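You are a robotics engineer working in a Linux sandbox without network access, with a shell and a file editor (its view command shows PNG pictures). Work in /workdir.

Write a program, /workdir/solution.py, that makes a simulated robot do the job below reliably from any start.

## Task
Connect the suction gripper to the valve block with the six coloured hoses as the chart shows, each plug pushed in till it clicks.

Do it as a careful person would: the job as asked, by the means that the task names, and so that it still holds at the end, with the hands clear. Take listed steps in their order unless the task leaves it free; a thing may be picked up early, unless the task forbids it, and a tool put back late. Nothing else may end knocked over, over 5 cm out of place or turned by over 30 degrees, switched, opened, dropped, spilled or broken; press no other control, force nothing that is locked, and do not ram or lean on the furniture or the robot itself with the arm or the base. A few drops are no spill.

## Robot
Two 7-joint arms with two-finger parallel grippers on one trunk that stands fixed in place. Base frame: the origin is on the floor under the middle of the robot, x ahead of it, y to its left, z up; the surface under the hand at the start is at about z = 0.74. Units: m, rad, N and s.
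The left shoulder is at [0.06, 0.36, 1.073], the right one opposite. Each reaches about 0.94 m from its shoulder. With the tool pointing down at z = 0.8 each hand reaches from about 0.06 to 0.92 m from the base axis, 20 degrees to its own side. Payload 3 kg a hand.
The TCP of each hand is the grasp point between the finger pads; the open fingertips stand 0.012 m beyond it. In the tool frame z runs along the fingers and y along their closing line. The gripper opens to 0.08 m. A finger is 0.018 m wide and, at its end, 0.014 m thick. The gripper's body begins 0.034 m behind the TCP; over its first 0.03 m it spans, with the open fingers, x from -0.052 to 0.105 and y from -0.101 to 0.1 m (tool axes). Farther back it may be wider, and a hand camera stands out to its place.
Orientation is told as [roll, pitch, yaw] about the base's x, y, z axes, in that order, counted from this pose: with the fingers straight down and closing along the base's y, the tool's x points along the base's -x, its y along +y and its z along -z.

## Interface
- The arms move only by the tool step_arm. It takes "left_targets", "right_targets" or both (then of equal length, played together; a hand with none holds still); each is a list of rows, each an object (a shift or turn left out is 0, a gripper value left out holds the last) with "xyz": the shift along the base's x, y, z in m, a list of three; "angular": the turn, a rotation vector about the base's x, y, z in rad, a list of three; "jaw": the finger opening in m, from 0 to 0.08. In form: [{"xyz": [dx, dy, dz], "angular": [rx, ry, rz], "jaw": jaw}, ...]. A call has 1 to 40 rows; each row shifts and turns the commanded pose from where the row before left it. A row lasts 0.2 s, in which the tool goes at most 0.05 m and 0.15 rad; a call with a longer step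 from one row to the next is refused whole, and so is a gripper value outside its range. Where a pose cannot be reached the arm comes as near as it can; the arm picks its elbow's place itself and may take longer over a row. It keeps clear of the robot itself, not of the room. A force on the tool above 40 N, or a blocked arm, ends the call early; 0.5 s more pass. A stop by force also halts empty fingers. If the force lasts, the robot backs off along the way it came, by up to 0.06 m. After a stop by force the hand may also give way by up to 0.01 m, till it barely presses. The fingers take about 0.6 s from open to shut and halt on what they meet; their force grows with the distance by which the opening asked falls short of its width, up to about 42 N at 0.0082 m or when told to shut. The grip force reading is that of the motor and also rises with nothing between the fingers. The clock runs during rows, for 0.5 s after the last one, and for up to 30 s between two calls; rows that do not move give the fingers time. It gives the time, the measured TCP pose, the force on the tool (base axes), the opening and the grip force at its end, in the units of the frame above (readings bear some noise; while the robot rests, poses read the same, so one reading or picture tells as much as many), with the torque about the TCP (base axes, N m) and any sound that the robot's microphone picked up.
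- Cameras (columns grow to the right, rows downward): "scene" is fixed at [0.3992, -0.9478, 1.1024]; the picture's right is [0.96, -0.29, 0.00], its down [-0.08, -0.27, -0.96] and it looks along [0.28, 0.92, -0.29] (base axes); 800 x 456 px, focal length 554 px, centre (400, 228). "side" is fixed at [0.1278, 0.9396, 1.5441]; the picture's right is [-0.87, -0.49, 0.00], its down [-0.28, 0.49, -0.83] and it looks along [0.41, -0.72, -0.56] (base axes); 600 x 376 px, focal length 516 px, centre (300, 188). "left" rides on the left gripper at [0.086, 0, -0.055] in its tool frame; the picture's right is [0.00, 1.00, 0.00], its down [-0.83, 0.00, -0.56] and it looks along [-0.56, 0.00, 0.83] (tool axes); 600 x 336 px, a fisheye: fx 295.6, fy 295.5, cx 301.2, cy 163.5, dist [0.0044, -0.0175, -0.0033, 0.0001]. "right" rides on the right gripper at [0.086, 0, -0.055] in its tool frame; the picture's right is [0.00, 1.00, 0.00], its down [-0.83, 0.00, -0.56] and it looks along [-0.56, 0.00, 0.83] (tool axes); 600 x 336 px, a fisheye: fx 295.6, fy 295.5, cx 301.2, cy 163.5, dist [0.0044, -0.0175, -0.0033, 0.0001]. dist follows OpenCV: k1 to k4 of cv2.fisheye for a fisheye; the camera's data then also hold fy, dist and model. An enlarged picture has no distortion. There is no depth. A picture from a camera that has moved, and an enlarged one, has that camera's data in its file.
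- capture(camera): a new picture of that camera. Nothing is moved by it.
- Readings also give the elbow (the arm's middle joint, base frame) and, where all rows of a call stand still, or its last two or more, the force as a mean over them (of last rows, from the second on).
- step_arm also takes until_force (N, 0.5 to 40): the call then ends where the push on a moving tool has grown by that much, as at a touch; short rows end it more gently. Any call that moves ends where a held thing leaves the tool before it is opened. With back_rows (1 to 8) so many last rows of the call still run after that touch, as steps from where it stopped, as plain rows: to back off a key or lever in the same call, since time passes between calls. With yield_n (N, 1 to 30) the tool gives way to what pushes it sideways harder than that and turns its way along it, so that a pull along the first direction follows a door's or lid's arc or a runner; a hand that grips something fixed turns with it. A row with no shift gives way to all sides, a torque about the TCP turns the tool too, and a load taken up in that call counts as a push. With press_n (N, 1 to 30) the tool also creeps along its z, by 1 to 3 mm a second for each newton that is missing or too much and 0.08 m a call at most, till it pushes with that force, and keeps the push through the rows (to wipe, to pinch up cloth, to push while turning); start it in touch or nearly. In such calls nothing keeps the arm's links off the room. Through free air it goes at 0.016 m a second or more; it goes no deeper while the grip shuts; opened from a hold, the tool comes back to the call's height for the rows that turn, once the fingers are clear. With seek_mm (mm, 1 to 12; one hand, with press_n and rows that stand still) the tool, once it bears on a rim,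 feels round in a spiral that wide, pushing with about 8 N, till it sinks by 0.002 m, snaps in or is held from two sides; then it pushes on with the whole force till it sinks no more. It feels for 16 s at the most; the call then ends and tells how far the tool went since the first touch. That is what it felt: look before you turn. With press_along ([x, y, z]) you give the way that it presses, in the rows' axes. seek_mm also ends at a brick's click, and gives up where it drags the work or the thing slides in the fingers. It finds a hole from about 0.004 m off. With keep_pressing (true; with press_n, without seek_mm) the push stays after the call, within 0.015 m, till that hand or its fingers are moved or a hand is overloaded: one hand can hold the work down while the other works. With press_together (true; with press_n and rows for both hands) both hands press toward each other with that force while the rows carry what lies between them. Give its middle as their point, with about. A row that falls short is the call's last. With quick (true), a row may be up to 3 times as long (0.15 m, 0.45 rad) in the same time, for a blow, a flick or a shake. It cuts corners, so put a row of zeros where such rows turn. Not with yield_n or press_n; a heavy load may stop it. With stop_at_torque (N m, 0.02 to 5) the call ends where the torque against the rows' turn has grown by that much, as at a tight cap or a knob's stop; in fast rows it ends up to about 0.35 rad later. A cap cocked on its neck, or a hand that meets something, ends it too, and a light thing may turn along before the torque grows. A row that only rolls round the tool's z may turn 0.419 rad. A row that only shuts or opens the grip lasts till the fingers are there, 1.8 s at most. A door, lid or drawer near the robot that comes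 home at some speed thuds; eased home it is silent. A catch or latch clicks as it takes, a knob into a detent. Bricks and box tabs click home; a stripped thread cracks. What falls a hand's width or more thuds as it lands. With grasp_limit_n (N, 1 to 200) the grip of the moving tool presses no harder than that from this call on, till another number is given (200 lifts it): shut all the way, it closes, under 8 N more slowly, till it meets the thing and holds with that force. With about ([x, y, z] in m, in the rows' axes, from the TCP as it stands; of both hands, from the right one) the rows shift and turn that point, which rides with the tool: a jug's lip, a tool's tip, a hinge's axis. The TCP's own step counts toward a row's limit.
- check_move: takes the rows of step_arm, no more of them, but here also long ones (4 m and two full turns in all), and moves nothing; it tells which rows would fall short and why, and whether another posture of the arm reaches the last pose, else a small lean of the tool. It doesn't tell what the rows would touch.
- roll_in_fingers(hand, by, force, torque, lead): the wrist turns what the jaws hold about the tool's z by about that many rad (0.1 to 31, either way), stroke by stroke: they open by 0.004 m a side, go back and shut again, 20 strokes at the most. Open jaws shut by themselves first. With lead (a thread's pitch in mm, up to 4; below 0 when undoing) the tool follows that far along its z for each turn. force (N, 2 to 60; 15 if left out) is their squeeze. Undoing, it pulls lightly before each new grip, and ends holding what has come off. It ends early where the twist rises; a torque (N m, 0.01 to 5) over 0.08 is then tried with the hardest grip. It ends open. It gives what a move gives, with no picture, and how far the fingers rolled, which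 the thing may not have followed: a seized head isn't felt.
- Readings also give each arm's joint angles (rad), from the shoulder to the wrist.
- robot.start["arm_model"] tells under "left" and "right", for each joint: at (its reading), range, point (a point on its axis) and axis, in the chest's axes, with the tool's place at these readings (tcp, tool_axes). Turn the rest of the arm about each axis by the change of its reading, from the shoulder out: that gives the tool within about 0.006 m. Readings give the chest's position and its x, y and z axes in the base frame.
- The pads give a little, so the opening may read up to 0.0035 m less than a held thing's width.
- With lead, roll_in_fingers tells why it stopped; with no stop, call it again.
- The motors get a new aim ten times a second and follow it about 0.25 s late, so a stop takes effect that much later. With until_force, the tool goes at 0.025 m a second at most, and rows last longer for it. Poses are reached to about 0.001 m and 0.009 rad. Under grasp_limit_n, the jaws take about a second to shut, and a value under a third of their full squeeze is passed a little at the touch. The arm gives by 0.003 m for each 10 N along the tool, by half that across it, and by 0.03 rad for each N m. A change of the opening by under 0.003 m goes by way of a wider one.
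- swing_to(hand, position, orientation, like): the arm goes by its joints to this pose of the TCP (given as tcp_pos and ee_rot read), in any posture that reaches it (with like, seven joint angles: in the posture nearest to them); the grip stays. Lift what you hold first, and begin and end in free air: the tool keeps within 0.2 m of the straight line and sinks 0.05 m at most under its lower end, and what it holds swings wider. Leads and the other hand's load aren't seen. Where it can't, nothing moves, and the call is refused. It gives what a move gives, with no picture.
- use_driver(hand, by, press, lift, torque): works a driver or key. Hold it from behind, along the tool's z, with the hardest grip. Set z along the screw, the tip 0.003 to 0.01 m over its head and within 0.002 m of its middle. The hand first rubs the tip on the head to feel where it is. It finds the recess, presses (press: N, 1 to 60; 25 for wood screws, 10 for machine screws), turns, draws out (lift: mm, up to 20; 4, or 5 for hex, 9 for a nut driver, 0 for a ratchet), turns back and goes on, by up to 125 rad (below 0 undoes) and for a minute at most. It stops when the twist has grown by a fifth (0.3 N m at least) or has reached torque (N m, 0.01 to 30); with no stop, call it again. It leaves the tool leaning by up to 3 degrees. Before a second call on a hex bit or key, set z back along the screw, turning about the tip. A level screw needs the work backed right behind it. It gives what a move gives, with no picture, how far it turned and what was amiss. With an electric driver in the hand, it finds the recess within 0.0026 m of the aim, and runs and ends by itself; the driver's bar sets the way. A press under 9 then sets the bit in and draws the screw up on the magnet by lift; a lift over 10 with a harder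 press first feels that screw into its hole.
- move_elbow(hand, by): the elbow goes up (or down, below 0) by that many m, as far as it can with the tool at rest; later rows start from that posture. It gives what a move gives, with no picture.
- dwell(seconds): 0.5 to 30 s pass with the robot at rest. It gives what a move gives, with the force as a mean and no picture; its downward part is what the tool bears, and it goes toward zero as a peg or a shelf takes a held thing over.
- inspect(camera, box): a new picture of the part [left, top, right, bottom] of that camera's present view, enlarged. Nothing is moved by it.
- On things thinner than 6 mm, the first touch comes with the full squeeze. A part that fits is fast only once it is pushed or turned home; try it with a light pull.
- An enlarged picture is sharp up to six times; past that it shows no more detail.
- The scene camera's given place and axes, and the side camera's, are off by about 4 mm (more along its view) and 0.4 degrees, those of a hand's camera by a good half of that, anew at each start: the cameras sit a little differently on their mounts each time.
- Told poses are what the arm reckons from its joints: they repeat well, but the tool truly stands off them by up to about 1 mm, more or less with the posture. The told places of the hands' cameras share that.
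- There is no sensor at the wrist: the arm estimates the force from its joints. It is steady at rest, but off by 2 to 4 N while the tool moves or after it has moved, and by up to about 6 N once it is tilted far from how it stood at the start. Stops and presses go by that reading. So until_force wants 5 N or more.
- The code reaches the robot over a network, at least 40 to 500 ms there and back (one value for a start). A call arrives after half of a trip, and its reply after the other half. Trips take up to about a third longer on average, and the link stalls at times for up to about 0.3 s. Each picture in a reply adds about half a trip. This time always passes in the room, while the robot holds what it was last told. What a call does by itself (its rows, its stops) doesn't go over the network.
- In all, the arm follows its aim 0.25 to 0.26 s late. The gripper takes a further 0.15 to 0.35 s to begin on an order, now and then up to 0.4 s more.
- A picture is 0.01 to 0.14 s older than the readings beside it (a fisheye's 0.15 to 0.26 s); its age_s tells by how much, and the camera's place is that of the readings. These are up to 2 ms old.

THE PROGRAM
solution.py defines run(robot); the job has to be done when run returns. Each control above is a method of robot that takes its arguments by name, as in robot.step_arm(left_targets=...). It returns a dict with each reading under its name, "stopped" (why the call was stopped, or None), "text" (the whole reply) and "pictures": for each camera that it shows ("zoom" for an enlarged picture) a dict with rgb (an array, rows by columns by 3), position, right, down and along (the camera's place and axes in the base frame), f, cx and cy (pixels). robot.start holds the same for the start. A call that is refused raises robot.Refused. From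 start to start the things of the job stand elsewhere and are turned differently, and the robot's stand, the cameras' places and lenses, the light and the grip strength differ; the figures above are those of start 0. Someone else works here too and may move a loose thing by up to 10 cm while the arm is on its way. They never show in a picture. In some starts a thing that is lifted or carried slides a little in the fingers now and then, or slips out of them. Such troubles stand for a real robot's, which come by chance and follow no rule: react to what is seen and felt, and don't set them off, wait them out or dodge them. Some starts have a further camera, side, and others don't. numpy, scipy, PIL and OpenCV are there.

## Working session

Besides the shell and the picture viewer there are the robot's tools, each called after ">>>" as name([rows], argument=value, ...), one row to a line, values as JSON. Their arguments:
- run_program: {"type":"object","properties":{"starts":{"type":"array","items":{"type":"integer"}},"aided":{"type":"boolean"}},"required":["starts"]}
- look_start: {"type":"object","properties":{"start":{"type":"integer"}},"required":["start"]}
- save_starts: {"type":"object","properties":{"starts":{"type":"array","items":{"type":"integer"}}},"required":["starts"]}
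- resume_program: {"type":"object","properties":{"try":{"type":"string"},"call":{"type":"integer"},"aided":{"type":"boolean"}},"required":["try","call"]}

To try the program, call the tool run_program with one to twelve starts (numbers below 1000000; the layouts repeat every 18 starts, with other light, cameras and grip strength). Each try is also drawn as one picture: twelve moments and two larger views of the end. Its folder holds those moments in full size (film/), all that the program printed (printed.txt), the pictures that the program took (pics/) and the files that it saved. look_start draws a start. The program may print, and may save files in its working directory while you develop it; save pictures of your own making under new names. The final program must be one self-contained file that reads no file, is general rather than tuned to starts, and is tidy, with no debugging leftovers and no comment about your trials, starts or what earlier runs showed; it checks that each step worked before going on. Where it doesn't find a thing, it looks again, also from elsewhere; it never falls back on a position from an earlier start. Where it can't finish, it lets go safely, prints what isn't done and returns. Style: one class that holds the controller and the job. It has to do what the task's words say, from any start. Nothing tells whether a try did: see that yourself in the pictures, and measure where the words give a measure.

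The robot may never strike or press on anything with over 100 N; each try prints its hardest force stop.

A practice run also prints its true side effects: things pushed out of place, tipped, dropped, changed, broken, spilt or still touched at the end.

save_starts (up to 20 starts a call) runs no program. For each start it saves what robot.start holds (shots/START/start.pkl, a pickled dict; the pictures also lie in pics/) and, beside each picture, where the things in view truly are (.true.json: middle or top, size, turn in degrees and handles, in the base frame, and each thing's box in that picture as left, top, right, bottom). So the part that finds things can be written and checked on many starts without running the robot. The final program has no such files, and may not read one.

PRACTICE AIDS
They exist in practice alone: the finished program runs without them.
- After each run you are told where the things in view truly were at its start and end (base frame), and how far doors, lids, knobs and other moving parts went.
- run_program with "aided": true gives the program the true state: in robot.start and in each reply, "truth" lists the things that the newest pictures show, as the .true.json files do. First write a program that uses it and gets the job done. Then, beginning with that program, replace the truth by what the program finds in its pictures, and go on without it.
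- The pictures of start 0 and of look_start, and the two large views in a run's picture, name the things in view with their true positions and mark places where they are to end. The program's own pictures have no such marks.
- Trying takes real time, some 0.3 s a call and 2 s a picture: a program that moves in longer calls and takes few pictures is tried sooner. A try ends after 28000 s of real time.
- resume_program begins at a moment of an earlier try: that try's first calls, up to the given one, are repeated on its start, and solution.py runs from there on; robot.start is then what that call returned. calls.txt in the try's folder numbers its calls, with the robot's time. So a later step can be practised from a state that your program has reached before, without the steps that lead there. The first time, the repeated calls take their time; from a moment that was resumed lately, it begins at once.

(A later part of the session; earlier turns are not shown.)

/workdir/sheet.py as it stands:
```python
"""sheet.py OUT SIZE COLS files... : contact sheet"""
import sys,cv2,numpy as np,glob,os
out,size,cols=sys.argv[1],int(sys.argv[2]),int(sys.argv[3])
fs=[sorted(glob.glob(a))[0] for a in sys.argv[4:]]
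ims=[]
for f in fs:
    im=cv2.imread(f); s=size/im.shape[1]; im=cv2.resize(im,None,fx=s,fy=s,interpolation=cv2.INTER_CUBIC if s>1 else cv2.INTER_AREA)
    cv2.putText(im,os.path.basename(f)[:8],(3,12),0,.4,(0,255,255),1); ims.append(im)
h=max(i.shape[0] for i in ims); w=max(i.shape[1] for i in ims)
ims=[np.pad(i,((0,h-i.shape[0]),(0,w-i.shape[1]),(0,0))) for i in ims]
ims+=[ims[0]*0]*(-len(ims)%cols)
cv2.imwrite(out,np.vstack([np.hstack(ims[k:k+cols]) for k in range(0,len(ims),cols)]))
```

>>> run_program(starts=[326,328,346,344,324,333,320,323,325,601,608,530])

```text
start 326: the program ran to its end; ended at 670 s after 299 calls; force stops 2, the hardest at 52 N; side effects: none; picture: runs/025_start326/film.png
truly, at the start (base frame, m): blue hose middle [0.667, -0.11, 0.745]; blue hose plug middle [0.657, 0.202, 0.747], turned -176.0 degrees; blue hose plug middle [0.669, -0.421, 0.747], turned 180.0 degrees; red hose middle [0.567, 0.019, 0.743]; red hose plug middle [0.574, 0.331, 0.747], turned 175.0 degrees; red hose plug middle [0.563, -0.293, 0.747], turned 179.0 degrees; yellow hose middle [0.723, 0.08, 0.743]; yellow hose plug middle [0.741, 0.39, 0.747], turned 176.0 degrees; yellow hose plug middle [0.69, -0.23, 0.747], turned 176.0 degrees; green hose middle [0.601, -0.056, 0.746]; green hose plug middle [0.675, 0.243, 0.749], turned 158.0 degrees; green hose plug middle [0.582, -0.365, 0.747], turned -180.0 degrees; black hose middle [0.752, -0.117, 0.744]; black hose plug middle [0.682, 0.182, 0.747], turned -156.0 degrees; black hose plug middle [0.763, -0.426, 0.747], turned -177.0 degrees; orange hose middle [0.702, 0.081, 0.746]
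truly, at the end (base frame, m): blue hose middle [0.666, 0.008, 0.759]; blue hose plug middle [0.764, 0.249, 0.776], turned 90.0 degrees; blue hose plug middle [0.764, -0.236, 0.776], turned -90.0 degrees; red hose middle [0.628, 0.026, 0.756]; red hose plug middle [0.764, 0.212, 0.776], turned 90.0 degrees; red hose plug middle [0.764, -0.16, 0.776], turned -91.0 degrees; yellow hose middle [0.667, -0.068, 0.755]; yellow hose plug middle [0.764, 0.173, 0.776], turned 91.0 degrees; yellow hose plug middle [0.762, -0.312, 0.776], turned -92.0 degrees; green hose middle [0.621, -0.03, 0.756]; green hose plug middle [0.764, 0.136, 0.776], turned 90.0 degrees; green hose plug middle [0.764, -0.198, 0.776], turned -91.0 degrees; black hose middle [0.651, -0.134, 0.758]; black hose plug middle [0.764, 0.097, 0.776], turned -89.0 degrees; black hose plug middle [0.764, -0.35, 0.776], turned 89.0 degrees; orange hose middle [0.623, -0.104, 0.753]
All six hoses are connected.
clock 669.8 wall 1867

start 328: the program ran to its end; ended at 606 s after 260 calls; force stops 0; side effects: none; picture: runs/025_start328/film.png
truly, at the start (base frame, m): blue hose middle [0.753, -0.151, 0.743]; blue hose plug middle [0.744, 0.161, 0.747], turned -176.0 degrees; blue hose plug middle [0.784, -0.459, 0.747], turned -165.0 degrees; red hose middle [0.568, 0.023, 0.743]; red hose plug middle [0.596, 0.333, 0.747], turned 175.0 degrees; red hose plug middle [0.523, -0.285, 0.747], turned 166.0 degrees; yellow hose middle [0.721, 0.019, 0.743]; yellow hose plug middle [0.738, 0.33, 0.747], turned 177.0 degrees; yellow hose plug middle [0.707, -0.291, 0.747], turned -176.0 degrees; green hose middle [0.605, -0.147, 0.744]; green hose plug middle [0.594, 0.162, 0.747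], turned -174.0 degrees; green hose plug middle [0.657, -0.45, 0.747], turned -157.0 degrees; black hose middle [0.707, 0.056, 0.745]; black hose plug middle [0.657, 0.363, 0.747], turned -172.0 degrees; black hose plug middle [0.741, -0.251, 0.747], turned 176.0 degrees; orange hose middle [0.612, -0.088, 0.743]
truly, at the end (base frame, m): blue hose middle [0.668, 0.001, 0.756]; blue hose plug middle [0.764, 0.249, 0.776], turned 92.0 degrees; blue hose plug middle [0.764, -0.236, 0.776], turned -91.0 degrees; red hose middle [0.628, 0.025, 0.756]; red hose plug middle [0.764, 0.212, 0.776], turned 90.0 degrees; red hose plug middle [0.764, -0.16, 0.776], turned -90.0 degrees; yellow hose middle [0.669, -0.065, 0.756]; yellow hose plug middle [0.764, 0.173, 0.776], turned 91.0 degrees; yellow hose plug middle [0.764, -0.312, 0.776], turned -91.0 degrees; green hose middle [0.63, -0.062, 0.756]; green hose plug middle [0.764, 0.135, 0.776], turned 91.0 degrees; green hose plug middle [0.763, -0.198, 0.776], turned -90.0 degrees; black hose middle [0.661, -0.116, 0.755]; black hose plug middle [0.764, 0.098, 0.776], turned 90.0 degrees; black hose plug middle [0.763, -0.35, 0.776], turned -91.0 degrees; orange hose middle [0.656, -0.068, 0.764]
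All six hoses are connected.
clock 605.4 wall 1471

start 346: the program ran to its end; ended at 501 s after 239 calls; force stops 0; side effects: none; picture: runs/025_start346/film.png
truly, at the start (base frame, m): blue hose middle [0.753, -0.151, 0.743]; blue hose plug middle [0.744, 0.161, 0.747], turned -176.0 degrees; blue hose plug middle [0.784, -0.459, 0.747], turned -165.0 degrees; red hose middle [0.568, 0.023, 0.743]; red hose plug middle [0.596, 0.333, 0.747], turned 175.0 degrees; red hose plug middle [0.523, -0.285, 0.747], turned 166.0 degrees; yellow hose middle [0.721, 0.019, 0.743]; yellow hose plug middle [0.738, 0.33, 0.747], turned 177.0 degrees; yellow hose plug middle [0.707, -0.291, 0.747], turned -176.0 degrees; green hose middle [0.605, -0.147, 0.744]; green hose plug middle [0.594, 0.162, 0.747], turned -174.0 degrees; green hose plug middle [0.657, -0.45, 0.747], turned -157.0 degrees; black hose middle [0.707, 0.056, 0.745]; black hose plug middle [0.657, 0.363, 0.747], turned -172.0 degrees; black hose plug middle [0.741, -0.251, 0.747], turned 176.0 degrees; orange hose middle [0.612, -0.088, 0.743]
truly, at the end (base frame, m): blue hose middle [0.67, 0.0, 0.756]; blue hose plug middle [0.764, 0.249, 0.776], turned 92.0 degrees; blue hose plug middle [0.764, -0.236, 0.776], turned -91.0 degrees; red hose middle [0.628, 0.028, 0.759]; red hose plug middle [0.764, 0.212, 0.776], turned 90.0 degrees; red hose plug middle [0.764, -0.16, 0.776], turned -90.0 degrees; yellow hose middle [0.669, -0.066, 0.756]; yellow hose plug middle [0.764, 0.173, 0.776], turned 91.0 degrees; yellow hose plug middle [0.763, -0.312, 0.776], turned -91.0 degrees; green hose middle [0.667, -0.086, 0.764]; green hose plug middle [0.763, 0.135, 0.776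], turned 92.0 degrees; green hose plug middle [0.762, -0.199, 0.776], turned -89.0 degrees; black hose middle [0.661, -0.117, 0.755]; black hose plug middle [0.764, 0.098, 0.776], turned 90.0 degrees; black hose plug middle [0.763, -0.35, 0.776], turned -91.0 degrees; orange hose middle [0.643, -0.066, 0.764]
All six hoses are connected.
clock 501.4 wall 1292

start 344: the program ran to its end; ended at 740 s after 315 calls; force stops 0; side effects: none; picture: runs/025_start344/film.png
truly, at the start (base frame, m): blue hose middle [0.667, -0.11, 0.745]; blue hose plug middle [0.657, 0.202, 0.747], turned -176.0 degrees; blue hose plug middle [0.669, -0.421, 0.747], turned 180.0 degrees; red hose middle [0.567, 0.019, 0.743]; red hose plug middle [0.574, 0.331, 0.747], turned 175.0 degrees; red hose plug middle [0.563, -0.292, 0.747], turned 179.0 degrees; yellow hose middle [0.723, 0.08, 0.743]; yellow hose plug middle [0.741, 0.391, 0.747], turned 176.0 degrees; yellow hose plug middle [0.691, -0.229, 0.747], turned 176.0 degrees; green hose middle [0.601, -0.056, 0.746]; green hose plug middle [0.675, 0.243, 0.749], turned 158.0 degrees; green hose plug middle [0.582, -0.365, 0.747], turned -180.0 degrees; black hose middle [0.752, -0.117, 0.744]; black hose plug middle [0.682, 0.183, 0.747], turned -156.0 degrees; black hose plug middle [0.763, -0.426, 0.747], turned -177.0 degrees; orange hose middle [0.702, 0.081, 0.746]
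truly, at the end (base frame, m): blue hose middle [0.667, 0.008, 0.762]; blue hose plug middle [0.764, 0.25, 0.776], turned 91.0 degrees; blue hose plug middle [0.764, -0.236, 0.776], turned -90.0 degrees; red hose middle [0.628, 0.024, 0.758]; red hose plug middle [0.764, 0.212, 0.775], turned 90.0 degrees; red hose plug middle [0.764, -0.16, 0.775], turned -90.0 degrees; yellow hose middle [0.668, -0.067, 0.756]; yellow hose plug middle [0.764, 0.174, 0.776], turned 91.0 degrees; yellow hose plug middle [0.764, -0.312, 0.776], turned -91.0 degrees; green hose middle [0.622, -0.032, 0.754]; green hose plug middle [0.764, 0.136, 0.776], turned 90.0 degrees; green hose plug middle [0.764, -0.198, 0.776], turned -90.0 degrees; black hose middle [0.65, -0.124, 0.754]; black hose plug middle [0.764, 0.098, 0.776], turned 91.0 degrees; black hose plug middle [0.764, -0.35, 0.776], turned -91.0 degrees; orange hose middle [0.623, -0.111, 0.753]
All six hoses are connected.
clock 740.2 wall 1963

start 324: the program ran to its end; ended at 563 s after 258 calls; force stops 0; side effects: none; picture: runs/025_start324/film.png
truly, at the start (base frame, m): blue hose middle [0.671, -0.115, 0.743]; blue hose plug middle [0.652, 0.196, 0.747], turned -176.0 degrees; blue hose plug middle [0.692, -0.426, 0.747], turned -170.0 degrees; red hose middle [0.569, 0.025, 0.743]; red hose plug middle [0.572, 0.337, 0.747], turned 179.0 degrees; red hose plug middle [0.566, -0.286, 0.747], turned 179.0 degrees; yellow hose middle [0.693, -0.051, 0.743]; yellow hose plug middle [0.685, 0.26, 0.747], turned -179.0 degrees; yellow hose plug middle [0.72, -0.361, 0.747], turned -170.0 degrees; green hose middle [0.615, -0.156, 0.744]; green hose plug middle [0.602, 0.156, 0.747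], turned -177.0 degrees; green hose plug middle [0.623, -0.467, 0.747], turned -178.0 degrees; black hose middle [0.735, -0.095, 0.743]; black hose plug middle [0.74, 0.217, 0.747], turned 179.0 degrees; black hose plug middle [0.73, -0.406, 0.747], turned 179.0 degrees; orange hose middle [0.631, 0.024, 0.743]
truly, at the end (base frame, m): blue hose middle [0.671, 0.008, 0.753]; blue hose plug middle [0.764, 0.249, 0.775], turned 91.0 degrees; blue hose plug middle [0.764, -0.236, 0.776], turned -90.0 degrees; red hose middle [0.628, 0.025, 0.757]; red hose plug middle [0.764, 0.212, 0.775], turned 90.0 degrees; red hose plug middle [0.764, -0.16, 0.776], turned -90.0 degrees; yellow hose middle [0.667, -0.069, 0.754]; yellow hose plug middle [0.764, 0.173, 0.776], turned 92.0 degrees; yellow hose plug middle [0.763, -0.312, 0.776], turned -91.0 degrees; green hose middle [0.621, -0.032, 0.754]; green hose plug middle [0.764, 0.136, 0.776], turned 91.0 degrees; green hose plug middle [0.764, -0.198, 0.776], turned -90.0 degrees; black hose middle [0.651, -0.126, 0.754]; black hose plug middle [0.764, 0.097, 0.776], turned 91.0 degrees; black hose plug middle [0.763, -0.35, 0.776], turned -91.0 degrees; orange hose middle [0.621, -0.108, 0.755]
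All six hoses are connected.
clock 563.1 wall 1357

start 333: the program ran to its end; ended at 522 s after 250 calls; force stops 0; side effects: none; picture: runs/025_start333/film.png
truly, at the start (base frame, m): blue hose middle [0.646, -0.125, 0.743]; blue hose plug middle [0.646, 0.187, 0.747], turned -180.0 degrees; blue hose plug middle [0.646, -0.436, 0.747], turned -180.0 degrees; red hose middle [0.544, -0.065, 0.743]; red hose plug middle [0.547, 0.246, 0.747], turned 179.0 degrees; red hose plug middle [0.54, -0.377, 0.747], turned 179.0 degrees; yellow hose middle [0.683, 0.095, 0.743]; yellow hose plug middle [0.673, 0.406, 0.747], turned -178.0 degrees; yellow hose plug middle [0.692, -0.216, 0.747], turned -178.0 degrees; green hose middle [0.586, -0.123, 0.743]; green hose plug middle [0.585, 0.189, 0.747], turned -180.0 degrees; green hose plug middle [0.587, -0.434, 0.747], turned -180.0 degrees; black hose middle [0.864, -0.112, 0.743]; black hose plug middle [0.881, 0.199, 0.747], turned 177.0 degrees; black hose plug middle [0.847, -0.423, 0.747], turned 177.0 degrees; orange hose middle [0.632, -0.03, 0.743]
truly, at the end (base frame, m): blue hose middle [0.664, 0.004, 0.758]; blue hose plug middle [0.764, 0.249, 0.776], turned 91.0 degrees; blue hose plug middle [0.764, -0.236, 0.776], turned -90.0 degrees; red hose middle [0.628, 0.025, 0.757]; red hose plug middle [0.764, 0.212, 0.775], turned 91.0 degrees; red hose plug middle [0.764, -0.16, 0.775], turned -90.0 degrees; yellow hose middle [0.669, -0.068, 0.754]; yellow hose plug middle [0.764, 0.173, 0.776], turned 91.0 degrees; yellow hose plug middle [0.764, -0.312, 0.776], turned -90.0 degrees; green hose middle [0.622, -0.032, 0.755]; green hose plug middle [0.764, 0.136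, 0.776], turned 90.0 degrees; green hose plug middle [0.764, -0.198, 0.776], turned -90.0 degrees; black hose middle [0.652, -0.128, 0.753]; black hose plug middle [0.764, 0.097, 0.776], turned 91.0 degrees; black hose plug middle [0.764, -0.35, 0.776], turned -91.0 degrees; orange hose middle [0.647, -0.086, 0.756]
All six hoses are connected.
clock 521.7 wall 1238

start 320: the program ran to its end; ended at 534 s after 249 calls; force stops 0; side effects: none; picture: runs/025_start320/film.png
truly, at the start (base frame, m): blue hose middle [0.669, -0.119, 0.743]; blue hose plug middle [0.67, 0.192, 0.747], turned 179.0 degrees; blue hose plug middle [0.669, -0.431, 0.747], turned 180.0 degrees; red hose middle [0.566, 0.02, 0.743]; red hose plug middle [0.599, 0.325, 0.747], turned 163.0 degrees; red hose plug middle [0.617, -0.282, 0.747], turned -164.0 degrees; yellow hose middle [0.699, 0.003, 0.743]; yellow hose plug middle [0.691, 0.315, 0.747], turned -178.0 degrees; yellow hose plug middle [0.708, -0.308, 0.747], turned -178.0 degrees; green hose middle [0.598, -0.08, 0.745]; green hose plug middle [0.646, 0.227, 0.747], turned 176.0 degrees; green hose plug middle [0.542, -0.386, 0.747], turned 173.0 degrees; black hose middle [0.743, 0.009, 0.743]; black hose plug middle [0.725, 0.32, 0.747], turned -177.0 degrees; black hose plug middle [0.761, -0.302, 0.747], turned -177.0 degrees; orange hose middle [0.646, -0.001, 0.743]
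truly, at the end (base frame, m): blue hose middle [0.67, 0.002, 0.756]; blue hose plug middle [0.764, 0.25, 0.776], turned 91.0 degrees; blue hose plug middle [0.764, -0.236, 0.776], turned -91.0 degrees; red hose middle [0.627, 0.024, 0.758]; red hose plug middle [0.764, 0.212, 0.776], turned 90.0 degrees; red hose plug middle [0.764, -0.16, 0.776], turned -90.0 degrees; yellow hose middle [0.67, -0.064, 0.755]; yellow hose plug middle [0.764, 0.174, 0.776], turned 91.0 degrees; yellow hose plug middle [0.764, -0.312, 0.776], turned -91.0 degrees; green hose middle [0.623, -0.031, 0.754]; green hose plug middle [0.764, 0.136, 0.776], turned 90.0 degrees; green hose plug middle [0.764, -0.198, 0.776], turned -90.0 degrees; black hose middle [0.662, -0.115, 0.754]; black hose plug middle [0.764, 0.098, 0.776], turned 91.0 degrees; black hose plug middle [0.764, -0.35, 0.776], turned -91.0 degrees; orange hose middle [0.623, -0.103, 0.755]
All six hoses are connected.
clock 534.0 wall 1329

start 323: the program ran to its end; ended at 547 s after 254 calls; force stops 0; side effects: none; picture: runs/025_start323/film.png
truly, at the start (base frame, m): blue hose middle [0.726, -0.157, 0.746]; blue hose plug middle [0.539, 0.045, 0.747], turned -104.0 degrees; blue hose plug middle [0.772, -0.45, 0.747], turned -178.0 degrees; red hose middle [0.61, 0.049, 0.744]; red hose plug middle [0.67, 0.353, 0.747], turned 176.0 degrees; red hose plug middle [0.559, -0.256, 0.747], turned 179.0 degrees; yellow hose middle [0.718, 0.087, 0.745]; yellow hose plug middle [0.76, 0.396, 0.747], turned -5.0 degrees; yellow hose plug middle [0.669, -0.22, 0.747], turned -8.0 degrees; green hose middle [0.59, -0.061, 0.743]; green hose plug middle [0.575, 0.246, 0.747], turned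 175.0 degrees; green hose plug middle [0.578, -0.364, 0.747], turned 158.0 degrees; black hose middle [0.726, -0.014, 0.743]; black hose plug middle [0.72, 0.296, 0.747], turned 176.0 degrees; black hose plug middle [0.74, -0.323, 0.747], turned 175.0 degrees; orange hose middle [0.627, -0.009, 0.745]
truly, at the end (base frame, m): blue hose middle [0.669, 0.003, 0.755]; blue hose plug middle [0.764, 0.25, 0.776], turned 91.0 degrees; blue hose plug middle [0.764, -0.236, 0.776], turned -91.0 degrees; red hose middle [0.628, 0.025, 0.755]; red hose plug middle [0.764, 0.212, 0.776], turned 90.0 degrees; red hose plug middle [0.764, -0.16, 0.776], turned -90.0 degrees; yellow hose middle [0.669, -0.069, 0.757]; yellow hose plug middle [0.764, 0.174, 0.776], turned -89.0 degrees; yellow hose plug middle [0.764, -0.312, 0.776], turned 91.0 degrees; green hose middle [0.62, -0.033, 0.757]; green hose plug middle [0.764, 0.136, 0.775], turned 90.0 degrees; green hose plug middle [0.764, -0.198, 0.776], turned -90.0 degrees; black hose middle [0.662, -0.118, 0.756]; black hose plug middle [0.764, 0.098, 0.776], turned 90.0 degrees; black hose plug middle [0.764, -0.35, 0.776], turned -90.0 degrees; orange hose middle [0.622, -0.101, 0.756]
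All six hoses are connected.
clock 547.2 wall 1314

start 325: the program ran to its end; ended at 878 s after 354 calls; force stops 0; side effects: none; picture: runs/025_start325/film.png
truly, at the start (base frame, m): blue hose middle [0.691, -0.191, 0.744]; blue hose plug middle [0.759, 0.11, 0.747], turned 163.0 degrees; blue hose plug middle [0.677, -0.5, 0.747], turned -179.0 degrees; red hose middle [0.551, -0.177, 0.743]; red hose plug middle [0.539, 0.134, 0.747], turned -178.0 degrees; red hose plug middle [0.563, -0.489, 0.747], turned -178.0 degrees; yellow hose middle [0.738, -0.074, 0.743]; yellow hose plug middle [0.695, 0.23, 0.747], turned -179.0 degrees; yellow hose plug middle [0.744, -0.376, 0.747], turned 165.0 degrees; green hose middle [0.606, -0.209, 0.743]; green hose plug middle [0.591, 0.102, 0.747], turned -177.0 degrees; green hose plug middle [0.621, -0.52, 0.747], turned -177.0 degrees; black hose middle [0.715, -0.224, 0.744]; black hose plug middle [0.763, 0.078, 0.747], turned 158.0 degrees; black hose plug middle [0.71, -0.534, 0.747], turned 178.0 degrees; orange hose middle [0.645, -0.034, 0.743]
truly, at the end (base frame, m): blue hose middle [0.662, -0.097, 0.758]; blue hose plug middle [0.763, 0.149, 0.776], turned 92.0 degrees; blue hose plug middle [0.763, -0.336, 0.776], turned -91.0 degrees; red hose middle [0.628, -0.076, 0.757]; red hose plug middle [0.764, 0.112, 0.776], turned 90.0 degrees; red hose plug middle [0.764, -0.26, 0.775], turned -90.0 degrees; yellow hose middle [0.67, -0.167, 0.758]; yellow hose plug middle [0.764, 0.074, 0.776], turned 90.0 degrees; yellow hose plug middle [0.764, -0.412, 0.776], turned -91.0 degrees; green hose middle [0.621, -0.131, 0.756]; green hose plug middle [0.764, 0.036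, 0.776], turned 90.0 degrees; green hose plug middle [0.764, -0.298, 0.776], turned -90.0 degrees; black hose middle [0.659, -0.205, 0.757]; black hose plug middle [0.764, -0.002, 0.776], turned 90.0 degrees; black hose plug middle [0.763, -0.45, 0.776], turned -91.0 degrees; orange hose middle [0.622, -0.205, 0.756]
All six hoses are connected.
clock 878.2 wall 2167

start 601: the program ran to its end; ended at 777 s after 312 calls; force stops 0; side effects: none; picture: runs/025_start601/film.png
truly, at the start (base frame, m): blue hose middle [0.699, -0.065, 0.744]; blue hose plug middle [0.705, 0.245, 0.747], turned -177.0 degrees; blue hose plug middle [0.682, -0.375, 0.747], turned -175.0 degrees; red hose middle [0.598, 0.073, 0.743]; red hose plug middle [0.587, 0.384, 0.747], turned -178.0 degrees; red hose plug middle [0.609, -0.239, 0.747], turned -179.0 degrees; yellow hose middle [0.776, 0.067, 0.743]; yellow hose plug middle [0.755, 0.378, 0.747], turned -176.0 degrees; yellow hose plug middle [0.798, -0.244, 0.747], turned -176.0 degrees; green hose middle [0.686, -0.081, 0.743]; green hose plug middle [0.648, 0.227, 0.747], turned -174.0 degrees; green hose plug middle [0.722, -0.39, 0.747], turned -174.0 degrees; black hose middle [0.802, -0.05, 0.743]; black hose plug middle [0.786, 0.262, 0.747], turned -177.0 degrees; black hose plug middle [0.818, -0.361, 0.747], turned -177.0 degrees; orange hose middle [0.669, 0.076, 0.744]
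truly, at the end (base frame, m): blue hose middle [0.718, 0.059, 0.758]; blue hose plug middle [0.814, 0.3, 0.776], turned 91.0 degrees; blue hose plug middle [0.814, -0.186, 0.776], turned -90.0 degrees; red hose middle [0.679, 0.072, 0.757]; red hose plug middle [0.814, 0.262, 0.775], turned 90.0 degrees; red hose plug middle [0.814, -0.11, 0.776], turned -89.0 degrees; yellow hose middle [0.718, -0.019, 0.754]; yellow hose plug middle [0.814, 0.224, 0.776], turned 91.0 degrees; yellow hose plug middle [0.814, -0.262, 0.776], turned -91.0 degrees; green hose middle [0.674, 0.003, 0.754]; green hose plug middle [0.814, 0.186, 0.776], turned 90.0 degrees; green hose plug middle [0.814, -0.148, 0.776], turned -90.0 degrees; black hose middle [0.7, -0.075, 0.753]; black hose plug middle [0.814, 0.148, 0.776], turned 91.0 degrees; black hose plug middle [0.814, -0.3, 0.776], turned -91.0 degrees; orange hose middle [0.675, -0.041, 0.757]
All six hoses are connected.
clock 777.3 wall 1645

start 608: the program ran to its end; ended at 675 s after 322 calls; force stops 0; side effects: green hose a on the floor; green hose b on the floor; picture: runs/025_start608/film.png
truly, at the start (base frame, m): blue hose middle [0.669, -0.119, 0.743]; blue hose plug middle [0.67, 0.192, 0.747], turned 179.0 degrees; blue hose plug middle [0.669, -0.431, 0.747], turned 180.0 degrees; red hose middle [0.566, 0.02, 0.743]; red hose plug middle [0.599, 0.325, 0.747], turned 163.0 degrees; red hose plug middle [0.617, -0.282, 0.747], turned -164.0 degrees; yellow hose middle [0.699, 0.003, 0.743]; yellow hose plug middle [0.691, 0.315, 0.747], turned -178.0 degrees; yellow hose plug middle [0.708, -0.308, 0.747], turned -178.0 degrees; green hose middle [0.598, -0.08, 0.745];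 green hose plug middle [0.646, 0.227, 0.747], turned 176.0 degrees; green hose plug middle [0.542, -0.386, 0.747], turned 173.0 degrees; black hose middle [0.743, 0.009, 0.743]; black hose plug middle [0.725, 0.32, 0.747], turned -177.0 degrees; black hose plug middle [0.761, -0.302, 0.747], turned -177.0 degrees; orange hose middle [0.646, -0.001, 0.743]
truly, at the end (base frame, m): blue hose middle [0.668, 0.007, 0.757]; blue hose plug middle [0.764, 0.25, 0.776], turned 91.0 degrees; blue hose plug middle [0.764, -0.236, 0.775], turned -91.0 degrees; red hose middle [0.628, 0.028, 0.754]; red hose plug middle [0.764, 0.212, 0.776], turned 90.0 degrees; red hose plug middle [0.764, -0.16, 0.775], turned -90.0 degrees; yellow hose middle [0.668, -0.068, 0.754]; yellow hose plug middle [0.764, 0.174, 0.776], turned 91.0 degrees; yellow hose plug middle [0.764, -0.312, 0.776], turned -91.0 degrees; green hose middle [0.497, 0.304, 0.005]; green hose plug middle [0.269, 0.127, 0.007], turned -65.0 degrees; green hose plug middle [0.551, 0.57, 0.007], turned 15.0 degrees; black hose middle [0.652, -0.126, 0.753]; black hose plug middle [0.764, 0.098, 0.776], turned 91.0 degrees; black hose plug middle [0.764, -0.35, 0.776], turned -90.0 degrees; orange hose middle [0.621, -0.105, 0.757]
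Not connected: green.
clock 674.5 wall 1653

start 530: the program ran to its end; ended at 973 s after 379 calls; force stops 0; side effects: none; picture: runs/025_start530/film.png
truly, at the start (base frame, m): blue hose middle [0.671, -0.086, 0.743]; blue hose plug middle [0.662, 0.225, 0.747], turned -178.0 degrees; blue hose plug middle [0.68, -0.397, 0.747], turned -178.0 degrees; red hose middle [0.557, -0.001, 0.743]; red hose plug middle [0.557, 0.311, 0.747], turned 180.0 degrees; red hose plug middle [0.557, -0.312, 0.747], turned 180.0 degrees; yellow hose middle [0.719, 0.073, 0.743]; yellow hose plug middle [0.753, 0.383, 0.747], turned 177.0 degrees; yellow hose plug middle [0.688, -0.236, 0.747], turned 177.0 degrees; green hose middle [0.602, -0.105, 0.743]; green hose plug middle [0.603, 0.206, 0.747], turned -178.0 degrees; green hose plug middle [0.596, -0.417, 0.747], turned 179.0 degrees; black hose middle [0.738, 0.044, 0.744]; black hose plug middle [0.703, 0.349, 0.747], turned 178.0 degrees; black hose plug middle [0.751, -0.262, 0.747], turned 172.0 degrees; orange hose middle [0.625, -0.026, 0.743]
truly, at the end (base frame, m): blue hose middle [0.67, 0.01, 0.753]; blue hose plug middle [0.764, 0.249, 0.776], turned 91.0 degrees; blue hose plug middle [0.764, -0.236, 0.775], turned -91.0 degrees; red hose middle [0.628, 0.026, 0.756]; red hose plug middle [0.764, 0.212, 0.775], turned 90.0 degrees; red hose plug middle [0.764, -0.16, 0.775], turned -90.0 degrees; yellow hose middle [0.667, -0.069, 0.754]; yellow hose plug middle [0.764, 0.173, 0.776], turned 92.0 degrees; yellow hose plug middle [0.763, -0.312, 0.776], turned -91.0 degrees; green hose middle [0.623, -0.029, 0.755]; green hose plug middle [0.764, 0.136, 0.776],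 turned 91.0 degrees; green hose plug middle [0.763, -0.198, 0.775], turned -90.0 degrees; black hose middle [0.651, -0.124, 0.755]; black hose plug middle [0.764, 0.097, 0.776], turned 91.0 degrees; black hose plug middle [0.764, -0.35, 0.776], turned -91.0 degrees; orange hose middle [0.624, -0.1, 0.755]
All six hoses are connected.
clock 972.4 wall 2175
```

```bash
cd /workdir && W=190 ./hl 025 608 | head -150
```

```text
27 NEXT black call 21 m001
27 take l: black plug [.726 .333 .753 1.639 0.] d=-.014 jaw=.024 c=1.73 > lS c=.30 1.59 m002
49 drawing [.706 .517 .835 1.634 .1] .92
58 drawing [.704 .559 .835 1.631 .1] 1.33
58 take r: black READY [.742 -.066 .755 -1.485 .26] c=.00 > rR c=.00 1.43 m004 | IN l | IN r
117 NEXT yellow call 61 m005
117 take l: yellow plug [.693 .327 .753 1.564 0.] d=-.014 jaw=.022 c=1.93 > lS c=.56 1.23 m006
137 drawing [.694 .521 .835 1.577 .1] .92
146 drawing [.694 .559 .835 1.579 .1] 1.33
146 take r: yellow READY [.699 -.066 .755 -1.57 .26] c=.00 > rR c=.00 1.45 m008 | IN l | IN r
206 NEXT blue call 100 m009
206 take r: blue plug [.669 -.42 .753 -1.58 0.] c=1.68 > rR c=.00 1.56 m010
226 drawing [.669 -.642 .835 -1.559 .26] 1.24
236 drawing None inf
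236 take l: blue SHALLOW [.664 -.059 .757 1.595 .1] c=.30 > lS c=.30 1.53 m012
251 MISSED l None
259 drawing None inf
259 take l: blue SHALLOW [.665 -.059 .757 1.585 .1] c=1.80 > lS c=1.80 1.53 m014
274 MISSED l None
279 drawing None inf
279 take l: blue plug [.665 -.035 .756 1.605 0.] d=-.014 c=2.03 > lp d=-.014 c=2.03 1.59 m016
294 MISSED l None
294 RELAY [([.67, -.65, .9]), ([.67, -.65, 1.24]), ([.59, -.58, 1.39]), ([.59, .08, 1.39]), ([.59, .06, 1.31]), ([.59, -.07, 1.2]), ([.59, -.23, 1.05]), ([.59, -.37, .92]), ([.59, -.46, .84]
326 drawing [.606 -.499 .835 -1.588 .26] 1.12
326 take l: blue SHALLOW [.621 .127 .757 1.438 .1] c=.30 > lS c=.30 1.53 m018 | IN l | IN r
384 NEXT orange call 174 m019
384 take l: orange READY [.66 .298 .755 1.57 .26] c=.00 > lR c=.00 1.49 m020
403 drawing [.655 .409 .835 1.532 .26] 3.03
403 take r: orange plug [.63 -.324 .753 -1.615 0.] d=-.014 c=1.73 > rp d=-.014 c=1.89 1.52 m021
420 laying r: ([.634, -.444, .773, -1.571, 0. ,]), l: ([.634, .138, .82 , 1.571, .26 ,])
436 drawing [.637 .191 .835 1.58 .26] .82
436 take r: orange READY [.632 -.433 .755 -1.908 .26] c=.00 > rR c=.00 1.39 m023 | IN l | IN r
[the right tool went since the first touch: [.0089, -.0004, .0009], stopped in row 3 (right hand): it sank and bears again, or is held from two sides; the commanded pose is now the measured one]
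495 NEXT red call 222 m024
495 take l: red READY [.595 .313 .755 1.267 .26] c=.00, r: red SHALLOW [.607 -.269 .757 -1.166 .1] c=.30 > lR c=.00 1.52 m025
514 close r None 1.54 m026
521 drawing [.602 .545 .835 1.475 .26] 1.22
533 drawing None inf
533 take r: red SHALLOW [.571 -.043 .757 -1.676 .1] c=.30 > rS c=.30 1.56 m029
[heard: thud, thud] | IN r | IN l
584 SWING left [2.248, .515, -1.977, 2.36, .543, 1.068, -.066] [.244, -.197, .103, 2.389, .023, .942, .332] None
606 !! next_hose no loose hose was found that can be taken
606 Trying again: no loose hose was found that can be taken.
606 put_down
627 !! next_hose no loose hose was found that can be taken
627 Trying again: no loose hose was found that can be taken.
627 put_down
649 !! next_hose no loose hose was found that can be taken
649 Trying again: no loose hose was found that can be taken.
649 put_down
670 !! next_hose no loose hose was found that can be taken
670 Trying again: no loose hose was found that can be taken.
670 put_down
674 END wall 1653
```

```bash
cd /workdir && grep -n -i "stop" runs/025_start326/log.txt | cut -c1-330 | grep -v "until\|touch" | head -20
```

```text
53:            ['heard: snap', 'stopped in row 17 (right hand): the force on the tool changed by as much as was asked; the commanded pose now ']
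62:            ['heard: snap', 'stopped in row 18 (left hand): the force on the tool changed by as much as was asked; the commanded pose now l']
105:            ['heard: snap', 'stopped in row 18 (left hand): the force on the tool changed by as much as was asked; the commanded pose now l']
113:            ['stopped in row 12 (right hand): the force on the tool changed by as much as was asked; the commanded pose now ']
147:            ['heard: thud', 'stopped in row 9 (right hand): the held thing left the tool; the commanded pose is now the measured one']
155:            ['stopped in row 13 (left hand): the force on the tool passed its limit at 52 N (the readings are from after the stop); the commanded pose is now the measured one']
156: 211.1   !! lay_out a move ended early (stopped in row 13 (left hand): the force on the tool passed its limit at 52 N (the readings are from after the stop); the commanded pose is now the measured one)
157: 211.1 Trying again: a move ended early (stopped in row 13 (left hand): the force on the tool passed its limit at 52 N (the readings are from after the stop); the commanded pose is now the measured one).
162:            ['stopped in row 6 (left hand): the force on the tool passed its limit at 46 N (the readings are from after the stop); the commanded pose is now the measured one']
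163: 214.3   !! lay_out a move ended early (stopped in row 6 (left hand): the force on the tool passed its limit at 46 N (the readings are from after the stop); the commanded pose is now the measured one)
164: 214.3 Trying again: a move ended early (stopped in row 6 (left hand): the force on the tool passed its limit at 46 N (the readings are from after the stop); the commanded pose is now the measured one).
230:            ['heard: snap', 'stopped in row 18 (left hand): the force on the tool changed by as much as was asked; the commanded pose now l']
238:            ['heard: snap', 'stopped in row 17 (right hand): the force on the tool changed by as much as was asked; the commanded pose now ']
304:            ['stopped in row 12 (left hand): the force on the tool changed by as much as was asked; the commanded pose now l']
308:            ['heard: snap', 'stopped in row 12 (left hand): the force on the tool changed by as much as was asked; the commanded pose now l']
316:            ['heard: snap', 'stopped in row 18 (right hand): the force on the tool changed by as much as was asked; the commanded pose now ']
347:            ['stopped in row 11 (left hand): the force on the tool changed by as much as was asked; the commanded pose now l']
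362:            ['stopped in row 11 (left hand): the force on the tool changed by as much as was asked; the commanded pose now l']
405:            ['heard: snap', 'stopped in row 17 (left hand): the force on the tool changed by as much as was asked; the commanded pose now l']
414:            ['heard: snap', 'stopped in row 19 (right hand): the force on the tool changed by as much as was asked; the commanded pose now ']
```

```bash
cd /workdir && W=190 ./hl 025 326 | head -60; sed -n 120,175p runs/025_start326/log.txt | cut -c1-260
```

```text
16 NEXT orange call 15 m001
16 take l: orange READY [.612 .36 .755 1.764 .26] c=.00 > lR c=.00 1.48 m002
34 drawing [.623 .509 .835 1.812 .26] 2.22
40 drawing [.623 .56 .835 1.571 .26] 3.8
40 take r: orange plug [.771 -.056 .756 -1.108 0.] c=1.98 > rS c=.30 1.54 m004 | IN r | IN l
90 NEXT yellow call 47 m005
90 take l: yellow READY [.742 .38 .755 1.485 .26] c=.00 > lR c=.00 1.37 m006
109 drawing [.702 .535 .835 1.581 .26] .89
114 drawing [.702 .568 .835 1.585 .26] 1.33
114 take r: yellow READY [.709 -.057 .755 -1.616 .26] c=.00 > rR c=.00 1.42 m008 | IN l | IN r
[the right tool went since the first touch: [.0068, -.0002, .0015], stopped in row 3 (right hand): it sank and bears again, or is held from two sides; the commanded pose is now the measured one]
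169 NEXT black call 80 m009
169 take r: black READY [.794 -.519 .755 -1.557 .26] c=.00 > rR c=.00 1.48 m010
185 drawing [.702 -.66 .835 -1.571 .26] 3.8
185 take l: black hose [.669 -.122 .752 -1.093 0.] d=.185 jaw=.015 c=3.27 > lh d=.174 c=3.16 m011
198 laying l: ([.652, .196, .773, -1.571, 0. ,]), r: ([.652, -.213, .82 , -1.571, .26 ,])
[heard: thud, stopped in row 9 (right hand): the held thing left the tool; the commanded pose is now the measured one]
202 !! lay_out the black hose slipped from the right hand
202 Trying again: the black hose slipped from the right hand.
202 laying l: ([.652, .196, .773, -1.571, 0. ,])
[stopped in row 13 (left hand): the force on the tool passed its limit at 52 N (the readings are from after the stop); the commanded pose is now the measured one]
211 !! lay_out a move ended early (stopped in row 13 (left hand): the force on the tool passed its limit at 52 N (the readings are from after the stop); the commanded pose is now the measure
211 Trying again: a move ended early (stopped in row 13 (left hand): the force on the tool passed its limit at 52 N (the readings are from after the stop); the commanded pose is now the meas
211 laying l: ([.652, .196, .773, -1.571, 0. ,])
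[stopped in row 6 (left hand): the force on the tool passed its limit at 46 N (the readings are from after the stop); the commanded pose is now the measured one]
214 !! lay_out a move ended early (stopped in row 6 (left hand): the force on the tool passed its limit at 46 N (the readings are from after the stop); the commanded pose is now the measured
214 Trying again: a move ended early (stopped in row 6 (left hand): the force on the tool passed its limit at 46 N (the readings are from after the stop); the commanded pose is now the measu
214 laying l: ([.652, .196, .773, -1.571, 0. ,])
232 take l: black READY [.661 .354 .755 1.522 .26] c=.00 > lR c=.00 1.34 m013
248 drawing [.662 .58 .835 1.5 .26] 2.17
254 drawing None inf
254 take r: black hose [.634 .147 .752 -1.483 0.] d=.162 jaw=.015 c=3.05 > rh d=.156 c=3.00 m015
269 laying r: ([.632, -.335, .773, -1.451, 0. ,]), l: ([.632, .091, .82 , 1.571, .26 ,])
290 drawing [.635 .138 .835 1.578 .26] .82
290 take r: black READY [.645 -.487 .755 -1.377 .26] c=.00 > rR c=.00 1.47 m017 | IN l | IN r
339 NEXT blue call 153 m018
339 take r: blue READY [.655 -.381 .755 -1.204 .26] c=.00 > rR c=.00 1.47 m019
355 drawing [.652 -.618 .835 -1.484 .26] 1.24
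361 drawing [.652 -.66 .835 -1.571 .26] 3.8
365 drawing None inf
371 drawing None inf
375 drawing None inf
375 RELAY [([.65, -.65, .9]), ([.65, -.65, 1.24]), ([.59, -.58, 1.39]), ([.59, .07, 1.39]), ([.59, .06, 1.31]), ([.59, -.07, 1.2]), ([.59, -.23, 1.05]), ([.59, -.37, .92]), ([.59, -.46, .84]
406 drawing [.609 -.499 .835 -1.618 .26] 1.16
406 take l: blue SHALLOW [.639 .127 .757 1.511 .1] c=.30 > lS c=.30 1.42 m025 | IN l
[the left tool went since the first touch: [.0071, .0, .0023], stopped in row 3 (left hand): it sank and bears again, or is held from two sides; the commanded pose is now the measured one] | IN r
462 NEXT green call 204 m026
462 take r: green READY [.578 -.325 .755 -1.492 .26] c=.00 > rR c=.00 1.48 m027
478 drawing [.601 -.623 .835 -1.553 .26] 1.2
484 drawing [.602 -.66 .835 -1.571 .26] 3.8
484 take l: green SHALLOW [.615 -.038 .757 1.4 .1] c=.30 > lS c=.30 1.51 m029
499 MISSED l None
507 drawing [.602 -.66 .835 -1.571 .26] 3.8
507 take l: green SHALLOW [.615 -.038 .757 1.405 .1] c=1.80 > lS c=1.80 1.52 m031
521 MISSED l None
526 drawing [.602 -.66 .835 -1.571 .26] 3.8
526 take l: green plug [.619 -.014 .756 1.401 0.] d=-.014 c=2.03 > lp d=-.014 c=2.03 1.59 m033
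540 laying l: ([.632, .344, .778, 1.571, 0. ,]), r: ([.632, -.238, .82 , -1.571, .26 ,])
558 drawing [.627 -.285 .835 -1.558 .26] .82
558 take l: green READY [.631 .338 .755 1.162 .26] c=.00 > lR c=.00 1.43 m035 | IN l | IN r
 169.1   ends red {'l': (array([0.573, 0.33 ]), 2.51), 'r': (array([ 0.561, -0.291]), 2.42)}
 169.1   ends green {'l': (array([0.729, 0.254]), 2.2), 'r': (array([ 0.579, -0.336]), 2.43)}
 169.1   ends blue {'l': (array([0.713, 0.193]), 2.42), 'r': (array([ 0.656, -0.39 ]), 2.51)}
 169.1   ends black {'l': (array([0.637, 0.058]), 1.87), 'r': (array([ 0.794, -0.53 ]), 2.25)}
 169.1 NEXT black call 80 m009_next.jpg
 169.1 take {'r': 'black READY [ 0.794 -0.519  0.755 -1.557  0.26   0.   ] d=0.009 jaw=0.026 c=0.00'}
 177.9     #81 r n=23  [0.7944, -0.5177, 0.8141] [-0.002, -0.263, -1.555] err [ 0.1  1.  -0.6] F [2.1, 0.6, 0.5] w 0.0258 J [ 0.1  1.  -0.3  1.3 -0.   0.8  1.4]
 177.9 close r black READY [ 0.796 -0.519  0.755 -1.585  0.26   0.   ] d=0.009 jaw=0.026 c=0.00 1.48 m010_close.jpg
 179.3     #83 r n=2  [0.7962, -0.5183, 0.794] [-0.002, -0.264, -1.583] err [-0.2  0.4 -0.7] F [0.8, 1.0, 0.3] w 0.0258 J [ 0.   1.  -0.3  1.3 -0.   0.8  1.5]
 180.5     #84 r n=3  [0.796, -0.5182, 0.7739] [0.0, -0.264, -1.581] err [-0.4  0.5 -0.8] F [1.5, 0.3, -0.2] w 0.0258 J [ 0.   1.1 -0.3  1.3 -0.   0.8  1.5]
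 181.6     #85 r n=2  [0.7967, -0.5179, 0.7747] [0.003, -0.255, -1.591] err [ 0.3  0.8 -0. ] F [2.1, -0.8, -1.3] w 0.0258 J [ 0.   1.1 -0.3  1.3  0.   0.8  1.5]
 184.6     #86 r n=12 {'until_force': 8} [0.7964, -0.5178, 0.7548] [0.003, -0.255, -1.591] err [0.  0.9 0.1] F [1.4, 0.3, 0.6] w 0.0258 J [ 0.   1.1 -0.3  1.2  0.   0.8  1.5]
 185.9     #87 r n=1  [0.7964, -0.5178, 0.7549] [0.003, -0.255, -1.591] err [0.  0.9 0.2] F [1.4, 0.2, 1.1] w 0.0124 J [ 0.   1.1 -0.3  1.2  0.   0.8  1.5]
 185.9 gripped r 0.0124
 185.9 drawing [ 0.702 -0.66   0.835 -1.571  0.26   0.   ] 3.8
 185.9 take {'l': 'black hose [ 0.669 -0.122  0.752 -1.093  0.     0.   ] d=0.185 jaw=0.015 c=3.27'}
 191.2     #88 l n=19  [0.6696, -0.1214, 0.812] [0.005, -0.006, -1.096] err [0.5 0.3 0. ] F [0.8, -1.1, -1.4] w 0.0155 J [ 0.4  1.1  0.4  1.  -0.4  1.  -0.3]
 191.2 close l black hose [ 0.67  -0.108  0.752 -1.212  0.     0.   ] d=0.174 jaw=0.015 c=3.16 None m011_close.jpg
 192.9     #90 l n=3  [0.6699, -0.1076, 0.7918] [0.003, -0.009, -1.215] err [ 0.3  0.4 -0.2] F [-0.4, 0.1, -1.2] w 0.0155 J [ 0.4  1.1  0.4  1.1 -0.4  1.  -0.4]
 194.1     #91 l n=3  [0.6699, -0.108, 0.7713] [0.002, -0.009, -1.215] err [ 0.3  0.  -0.7] F [0.7, -0.3, 1.1] w 0.0155 J [ 0.4  1.2  0.4  1.1 -0.4  1.  -0.4]
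 197.2     #92 l n=12 {'until_force': 8} [0.6703, -0.1075, 0.7526] [0.002, -0.009, -1.215] err [0.7 0.5 0.6] F [-0.4, -0.2, 0.1] w 0.0155 J [ 0.4  1.2  0.4  1.  -0.4  1.  -0.4]
 198.4     #93 l n=1  [0.6696, -0.1084, 0.7526] [0.0, -0.009, -1.215] err [ 0.  -0.4  0.6] F [-1.9, -1.3, 1.8] w 0.004 J [ 0.4  1.2  0.4  1.  -0.4  1.  -0.4]
 198.4 gripped l 0.004
 198.4 lay_out left 
 198.4 laying {'l': array([ 0.652,  0.196,  0.773, -1.571,  0.   ,  0.   ]), 'r': array([ 0.652, -0.213,  0.82 , -1.571,  0.26 ,  0.   ])}
 201.0     #94 l n=40  [0.6708, -0.107, 0.9269] [0.004, -0.018, -1.213] err [  19.  -310.9  103. ] F [-0.5, -1.5, -1.4] w 0.004 J [ 0.4  0.9  0.5  1.1 -0.4  1.2 -0.4]
 201.0     #94 r n=40  [0.7963, -0.5204, 0.9285] [0.005, -0.257, -1.591] err [ 144.5 -315.4  104.6] F [1.0, 0.6, 1.1] w 0.0 J [ 0.1  0.8 -0.3  1.3 -0.   1.   1.4]
            ['heard: thud', 'stopped in row 9 (right hand): the held thing left the tool; the commanded pose is now the measured one']
 202.2     #95 r n=1  [0.7968, -0.521, 0.9265] [0.002, -0.257, -1.591] err [ 0.5 -0.6 -2. ] F [2.8, 0.3, -0.3] w 0.0199 J [ 0.1  0.8 -0.3  1.3 -0.   1.   1.4]
 202.2   !! lay_out the black hose slipped from the right hand
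 202.2 Trying again: the black hose slipped from the right hand.
 202.2 lay_out left 
 202.2 laying {'l': array([ 0.652,  0.196,  0.773, -1.571,  0.   ,  0.   ])}
 206.9     #96 r n=20  [0.4974, -0.4998, 1.0334] [0.0, 0.002, -0.005] err [-0.4  0.5 -1.6] F [0.7, -1.5, 0.3] w 0.0199 J [-0.1 -0.2 -0.2  2.4 -0.1  0.9 -0.3]
 211.1     #97 l n=36  [0.6595, 0.0577, 0.9492] [-0.004, -0.019, -1.41] err [   7.7 -138.5  176.6] F [3.4, -11.3, -5.4] w 0.004 J [ 0.   0.6  0.5  1.7 -0.3  1.  -0.8]
            ['stopped in row 13 (left hand): the force on the tool passed its limit at 52 N (the readings are from after the stop); the commanded pose is now the measured one']
 211.1   !! lay_out a move ended early (stopped in row 13 (left hand): the force on the tool passed its limit at 52 N (the readings are from after the stop); the commanded pose is now the measured one)
 211.1 Trying again: a move ended early (stopped in row 13 (left hand): the force on the tool passed its limit at 52 N (the readings are from after the stop); the commanded pose is now the measured one).
 211.1 lay_out left 
 211.1 laying {'l': array([ 0.652,  0.196,  0.773, -1.571,  0.   ,  0.   ])}
 212.7     #98 r n=4  [0.4973, -0.5001, 1.0331] [0.0, 0.002, -0.005] err [-0.5  0.2 -1.9] F [2.1, -0.5, -1.0] w 0.0199 J [-0.1 -0.2 -0.2  2.4 -0.1  0.9 -0.3]
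 214.3     #99 l n=29  [0.6558, 0.0726, 0.9594] [0.002, -0.019, -1.445] err [   4.  -123.6  186.8] F [-1.4, 0.9, -0.3] w 0.004 J [-0.   0.5  0.5  1.7 -0.3  1.  -0.8]
            ['stopped in row 6 (left hand): the force on the tool passed its limit at 46 N (the readings are from after the stop); the commanded pose is now the measured one']
 214.3   !! lay_out a move ended early (stopped in row 6 (left hand): the force on the tool passed its limit at 46 N (the readings are from after the stop); the commanded pose is now the measured one)
 214.3 Trying again: a move ended early (stopped in row 6 (left hand): the force on the tool passed its limit at 46 N (the readings are from after the stop); the commanded pose is now the measured one).
 214.3 lay_out left 
 214.3 laying {'l': array([ 0.652,  0.196,  0.773, -1.571,  0.   ,  0.   ])}
 215.8     #100 r n=4  [0.4972, -0.5, 1.0331] [0.0, 0.002, -0.005] err [-0.6  0.3 -1.9] F [1.0, -1.1, -0.4] w 0.0199 J [-0.1 -0.2 -0.2  2.4 -0.1  0.9 -0.3]
 222.1     #101 l n=28  [0.6516, 0.1928, 0.7712] [-0.004, -0.007, -1.569] err [-0.2 -3.4 -1.4] F [0.5, 0.5, 0.4] w 0.004 J [-0.1  0.7  0.3  1.9 -0.4  0.6 -1. ]
 224.2     #102 l n=7 {'until_force': 8} [0.6514, 0.1937, 0.7545] [-0.004, -0.007, -1.569] err [-0.4 -2.5 -1.1] F [0.3, -0.9, 0.7] w 0.004 J [-0.1  0.8  0.3  1.9 -0.4  0.5 -1. ]
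 225.4     #103 l n=1  [0.6514, 0.1937, 0.7544] [-0.004, -0.007, -1.569] err [-0.4 -2.5 -1.2] F [0.0, -1.1, 0.2] w 0.0149 J [-0.1  0.8  0.3  1.9 -0.4  0.5 -1. ]
 227.1     #104 l n=5  [0.6513, 0.1931, 0.889] [-0.004, -0.007, -1.569] err [-0.5 -3.1 -1. ] F [0.1, -0.8, 0.6] w 0.0149 J [-0.2  0.5  0.5  2.  -0.3  0.8 -1.1]
 232.7     #105 l n=20  [0.4974, 0.1968, 1.0343] [0.0, -0.005, 0.0] err [-0.4 -2.9 -0.7] F [0.6, -0.4, 0.2] w 0.08 J [-0.1 -0.2  0.4  2.4  0.1  0.9  0.3]
 232.7     #105 r n=20  [0.4972, -0.2993, 1.0331] [-0.002, 0.0, -0.005] err [-0.6  1.  -1.9] F [0.2, 0.4, 0.0] w 0.08 J [ 0.1 -0.3  0.1  2.5  0.   0.9  0.1]
 232.7   ends black {'l': (array([0.662, 0.365]), 2.55), 'r': (array([ 0.701, -0.231]), 2.28)}
 232.7     m012_map.jpg
```

```bash
cd /workdir && ls runs/025_start608/ | head -80 | tr '\n' ' '; python sheet.py v/a.png 1000 1 runs/025_start608/m019*.jpg runs/025_start608/m024*.jpg runs/025_start608/m027*.jpg runs/025_start608/m028*.jpg
```

```text
calls.txt film film.png log.txt m001_next.jpg m002_close.jpg m003_map.jpg m004_close.jpg m005_next.jpg m006_close.jpg m007_map.jpg m008_close.jpg m009_next.jpg m010_close.jpg m011_map.jpg m012_close.jpg m013_map.jpg m014_close.jpg m015_map.jpg m016_close.jpg m017_map.jpg m018_close.jpg m019_next.jpg m020_close.jpg m021_close.jpg m022_map.jpg m023_close.jpg m024_next.jpg m025_close.jpg m026_close.jpg m027_map.jpg m028_map.jpg m029_close.jpg pics printed.txt solution.py v0017.pkl v0027.pkl v0041.pkl v0058.pkl v0064.pkl v0107.pkl v0117.pkl v0129.pkl v0146.pkl v0153.pkl v0196.pkl v0206.pkl v0218.pkl v0236.pkl v0243.pkl v0259.pkl v0266.pkl v0279.pkl v0286.pkl v0326.pkl v0333.pkl v0374.pkl v0384.pkl v0395.pkl v0412.pkl v0436.pkl v0444.pkl v0487.pkl v0495.pkl v0506.pkl v0514.pkl v0521.pkl v0533.pkl v0540.pkl v0589.pkl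 v0597.pkl v0606.pkl v0610.pkl v0618.pkl v0627.pkl v0631.pkl v0639.pkl v0649.pkl v0653.pkl 
```

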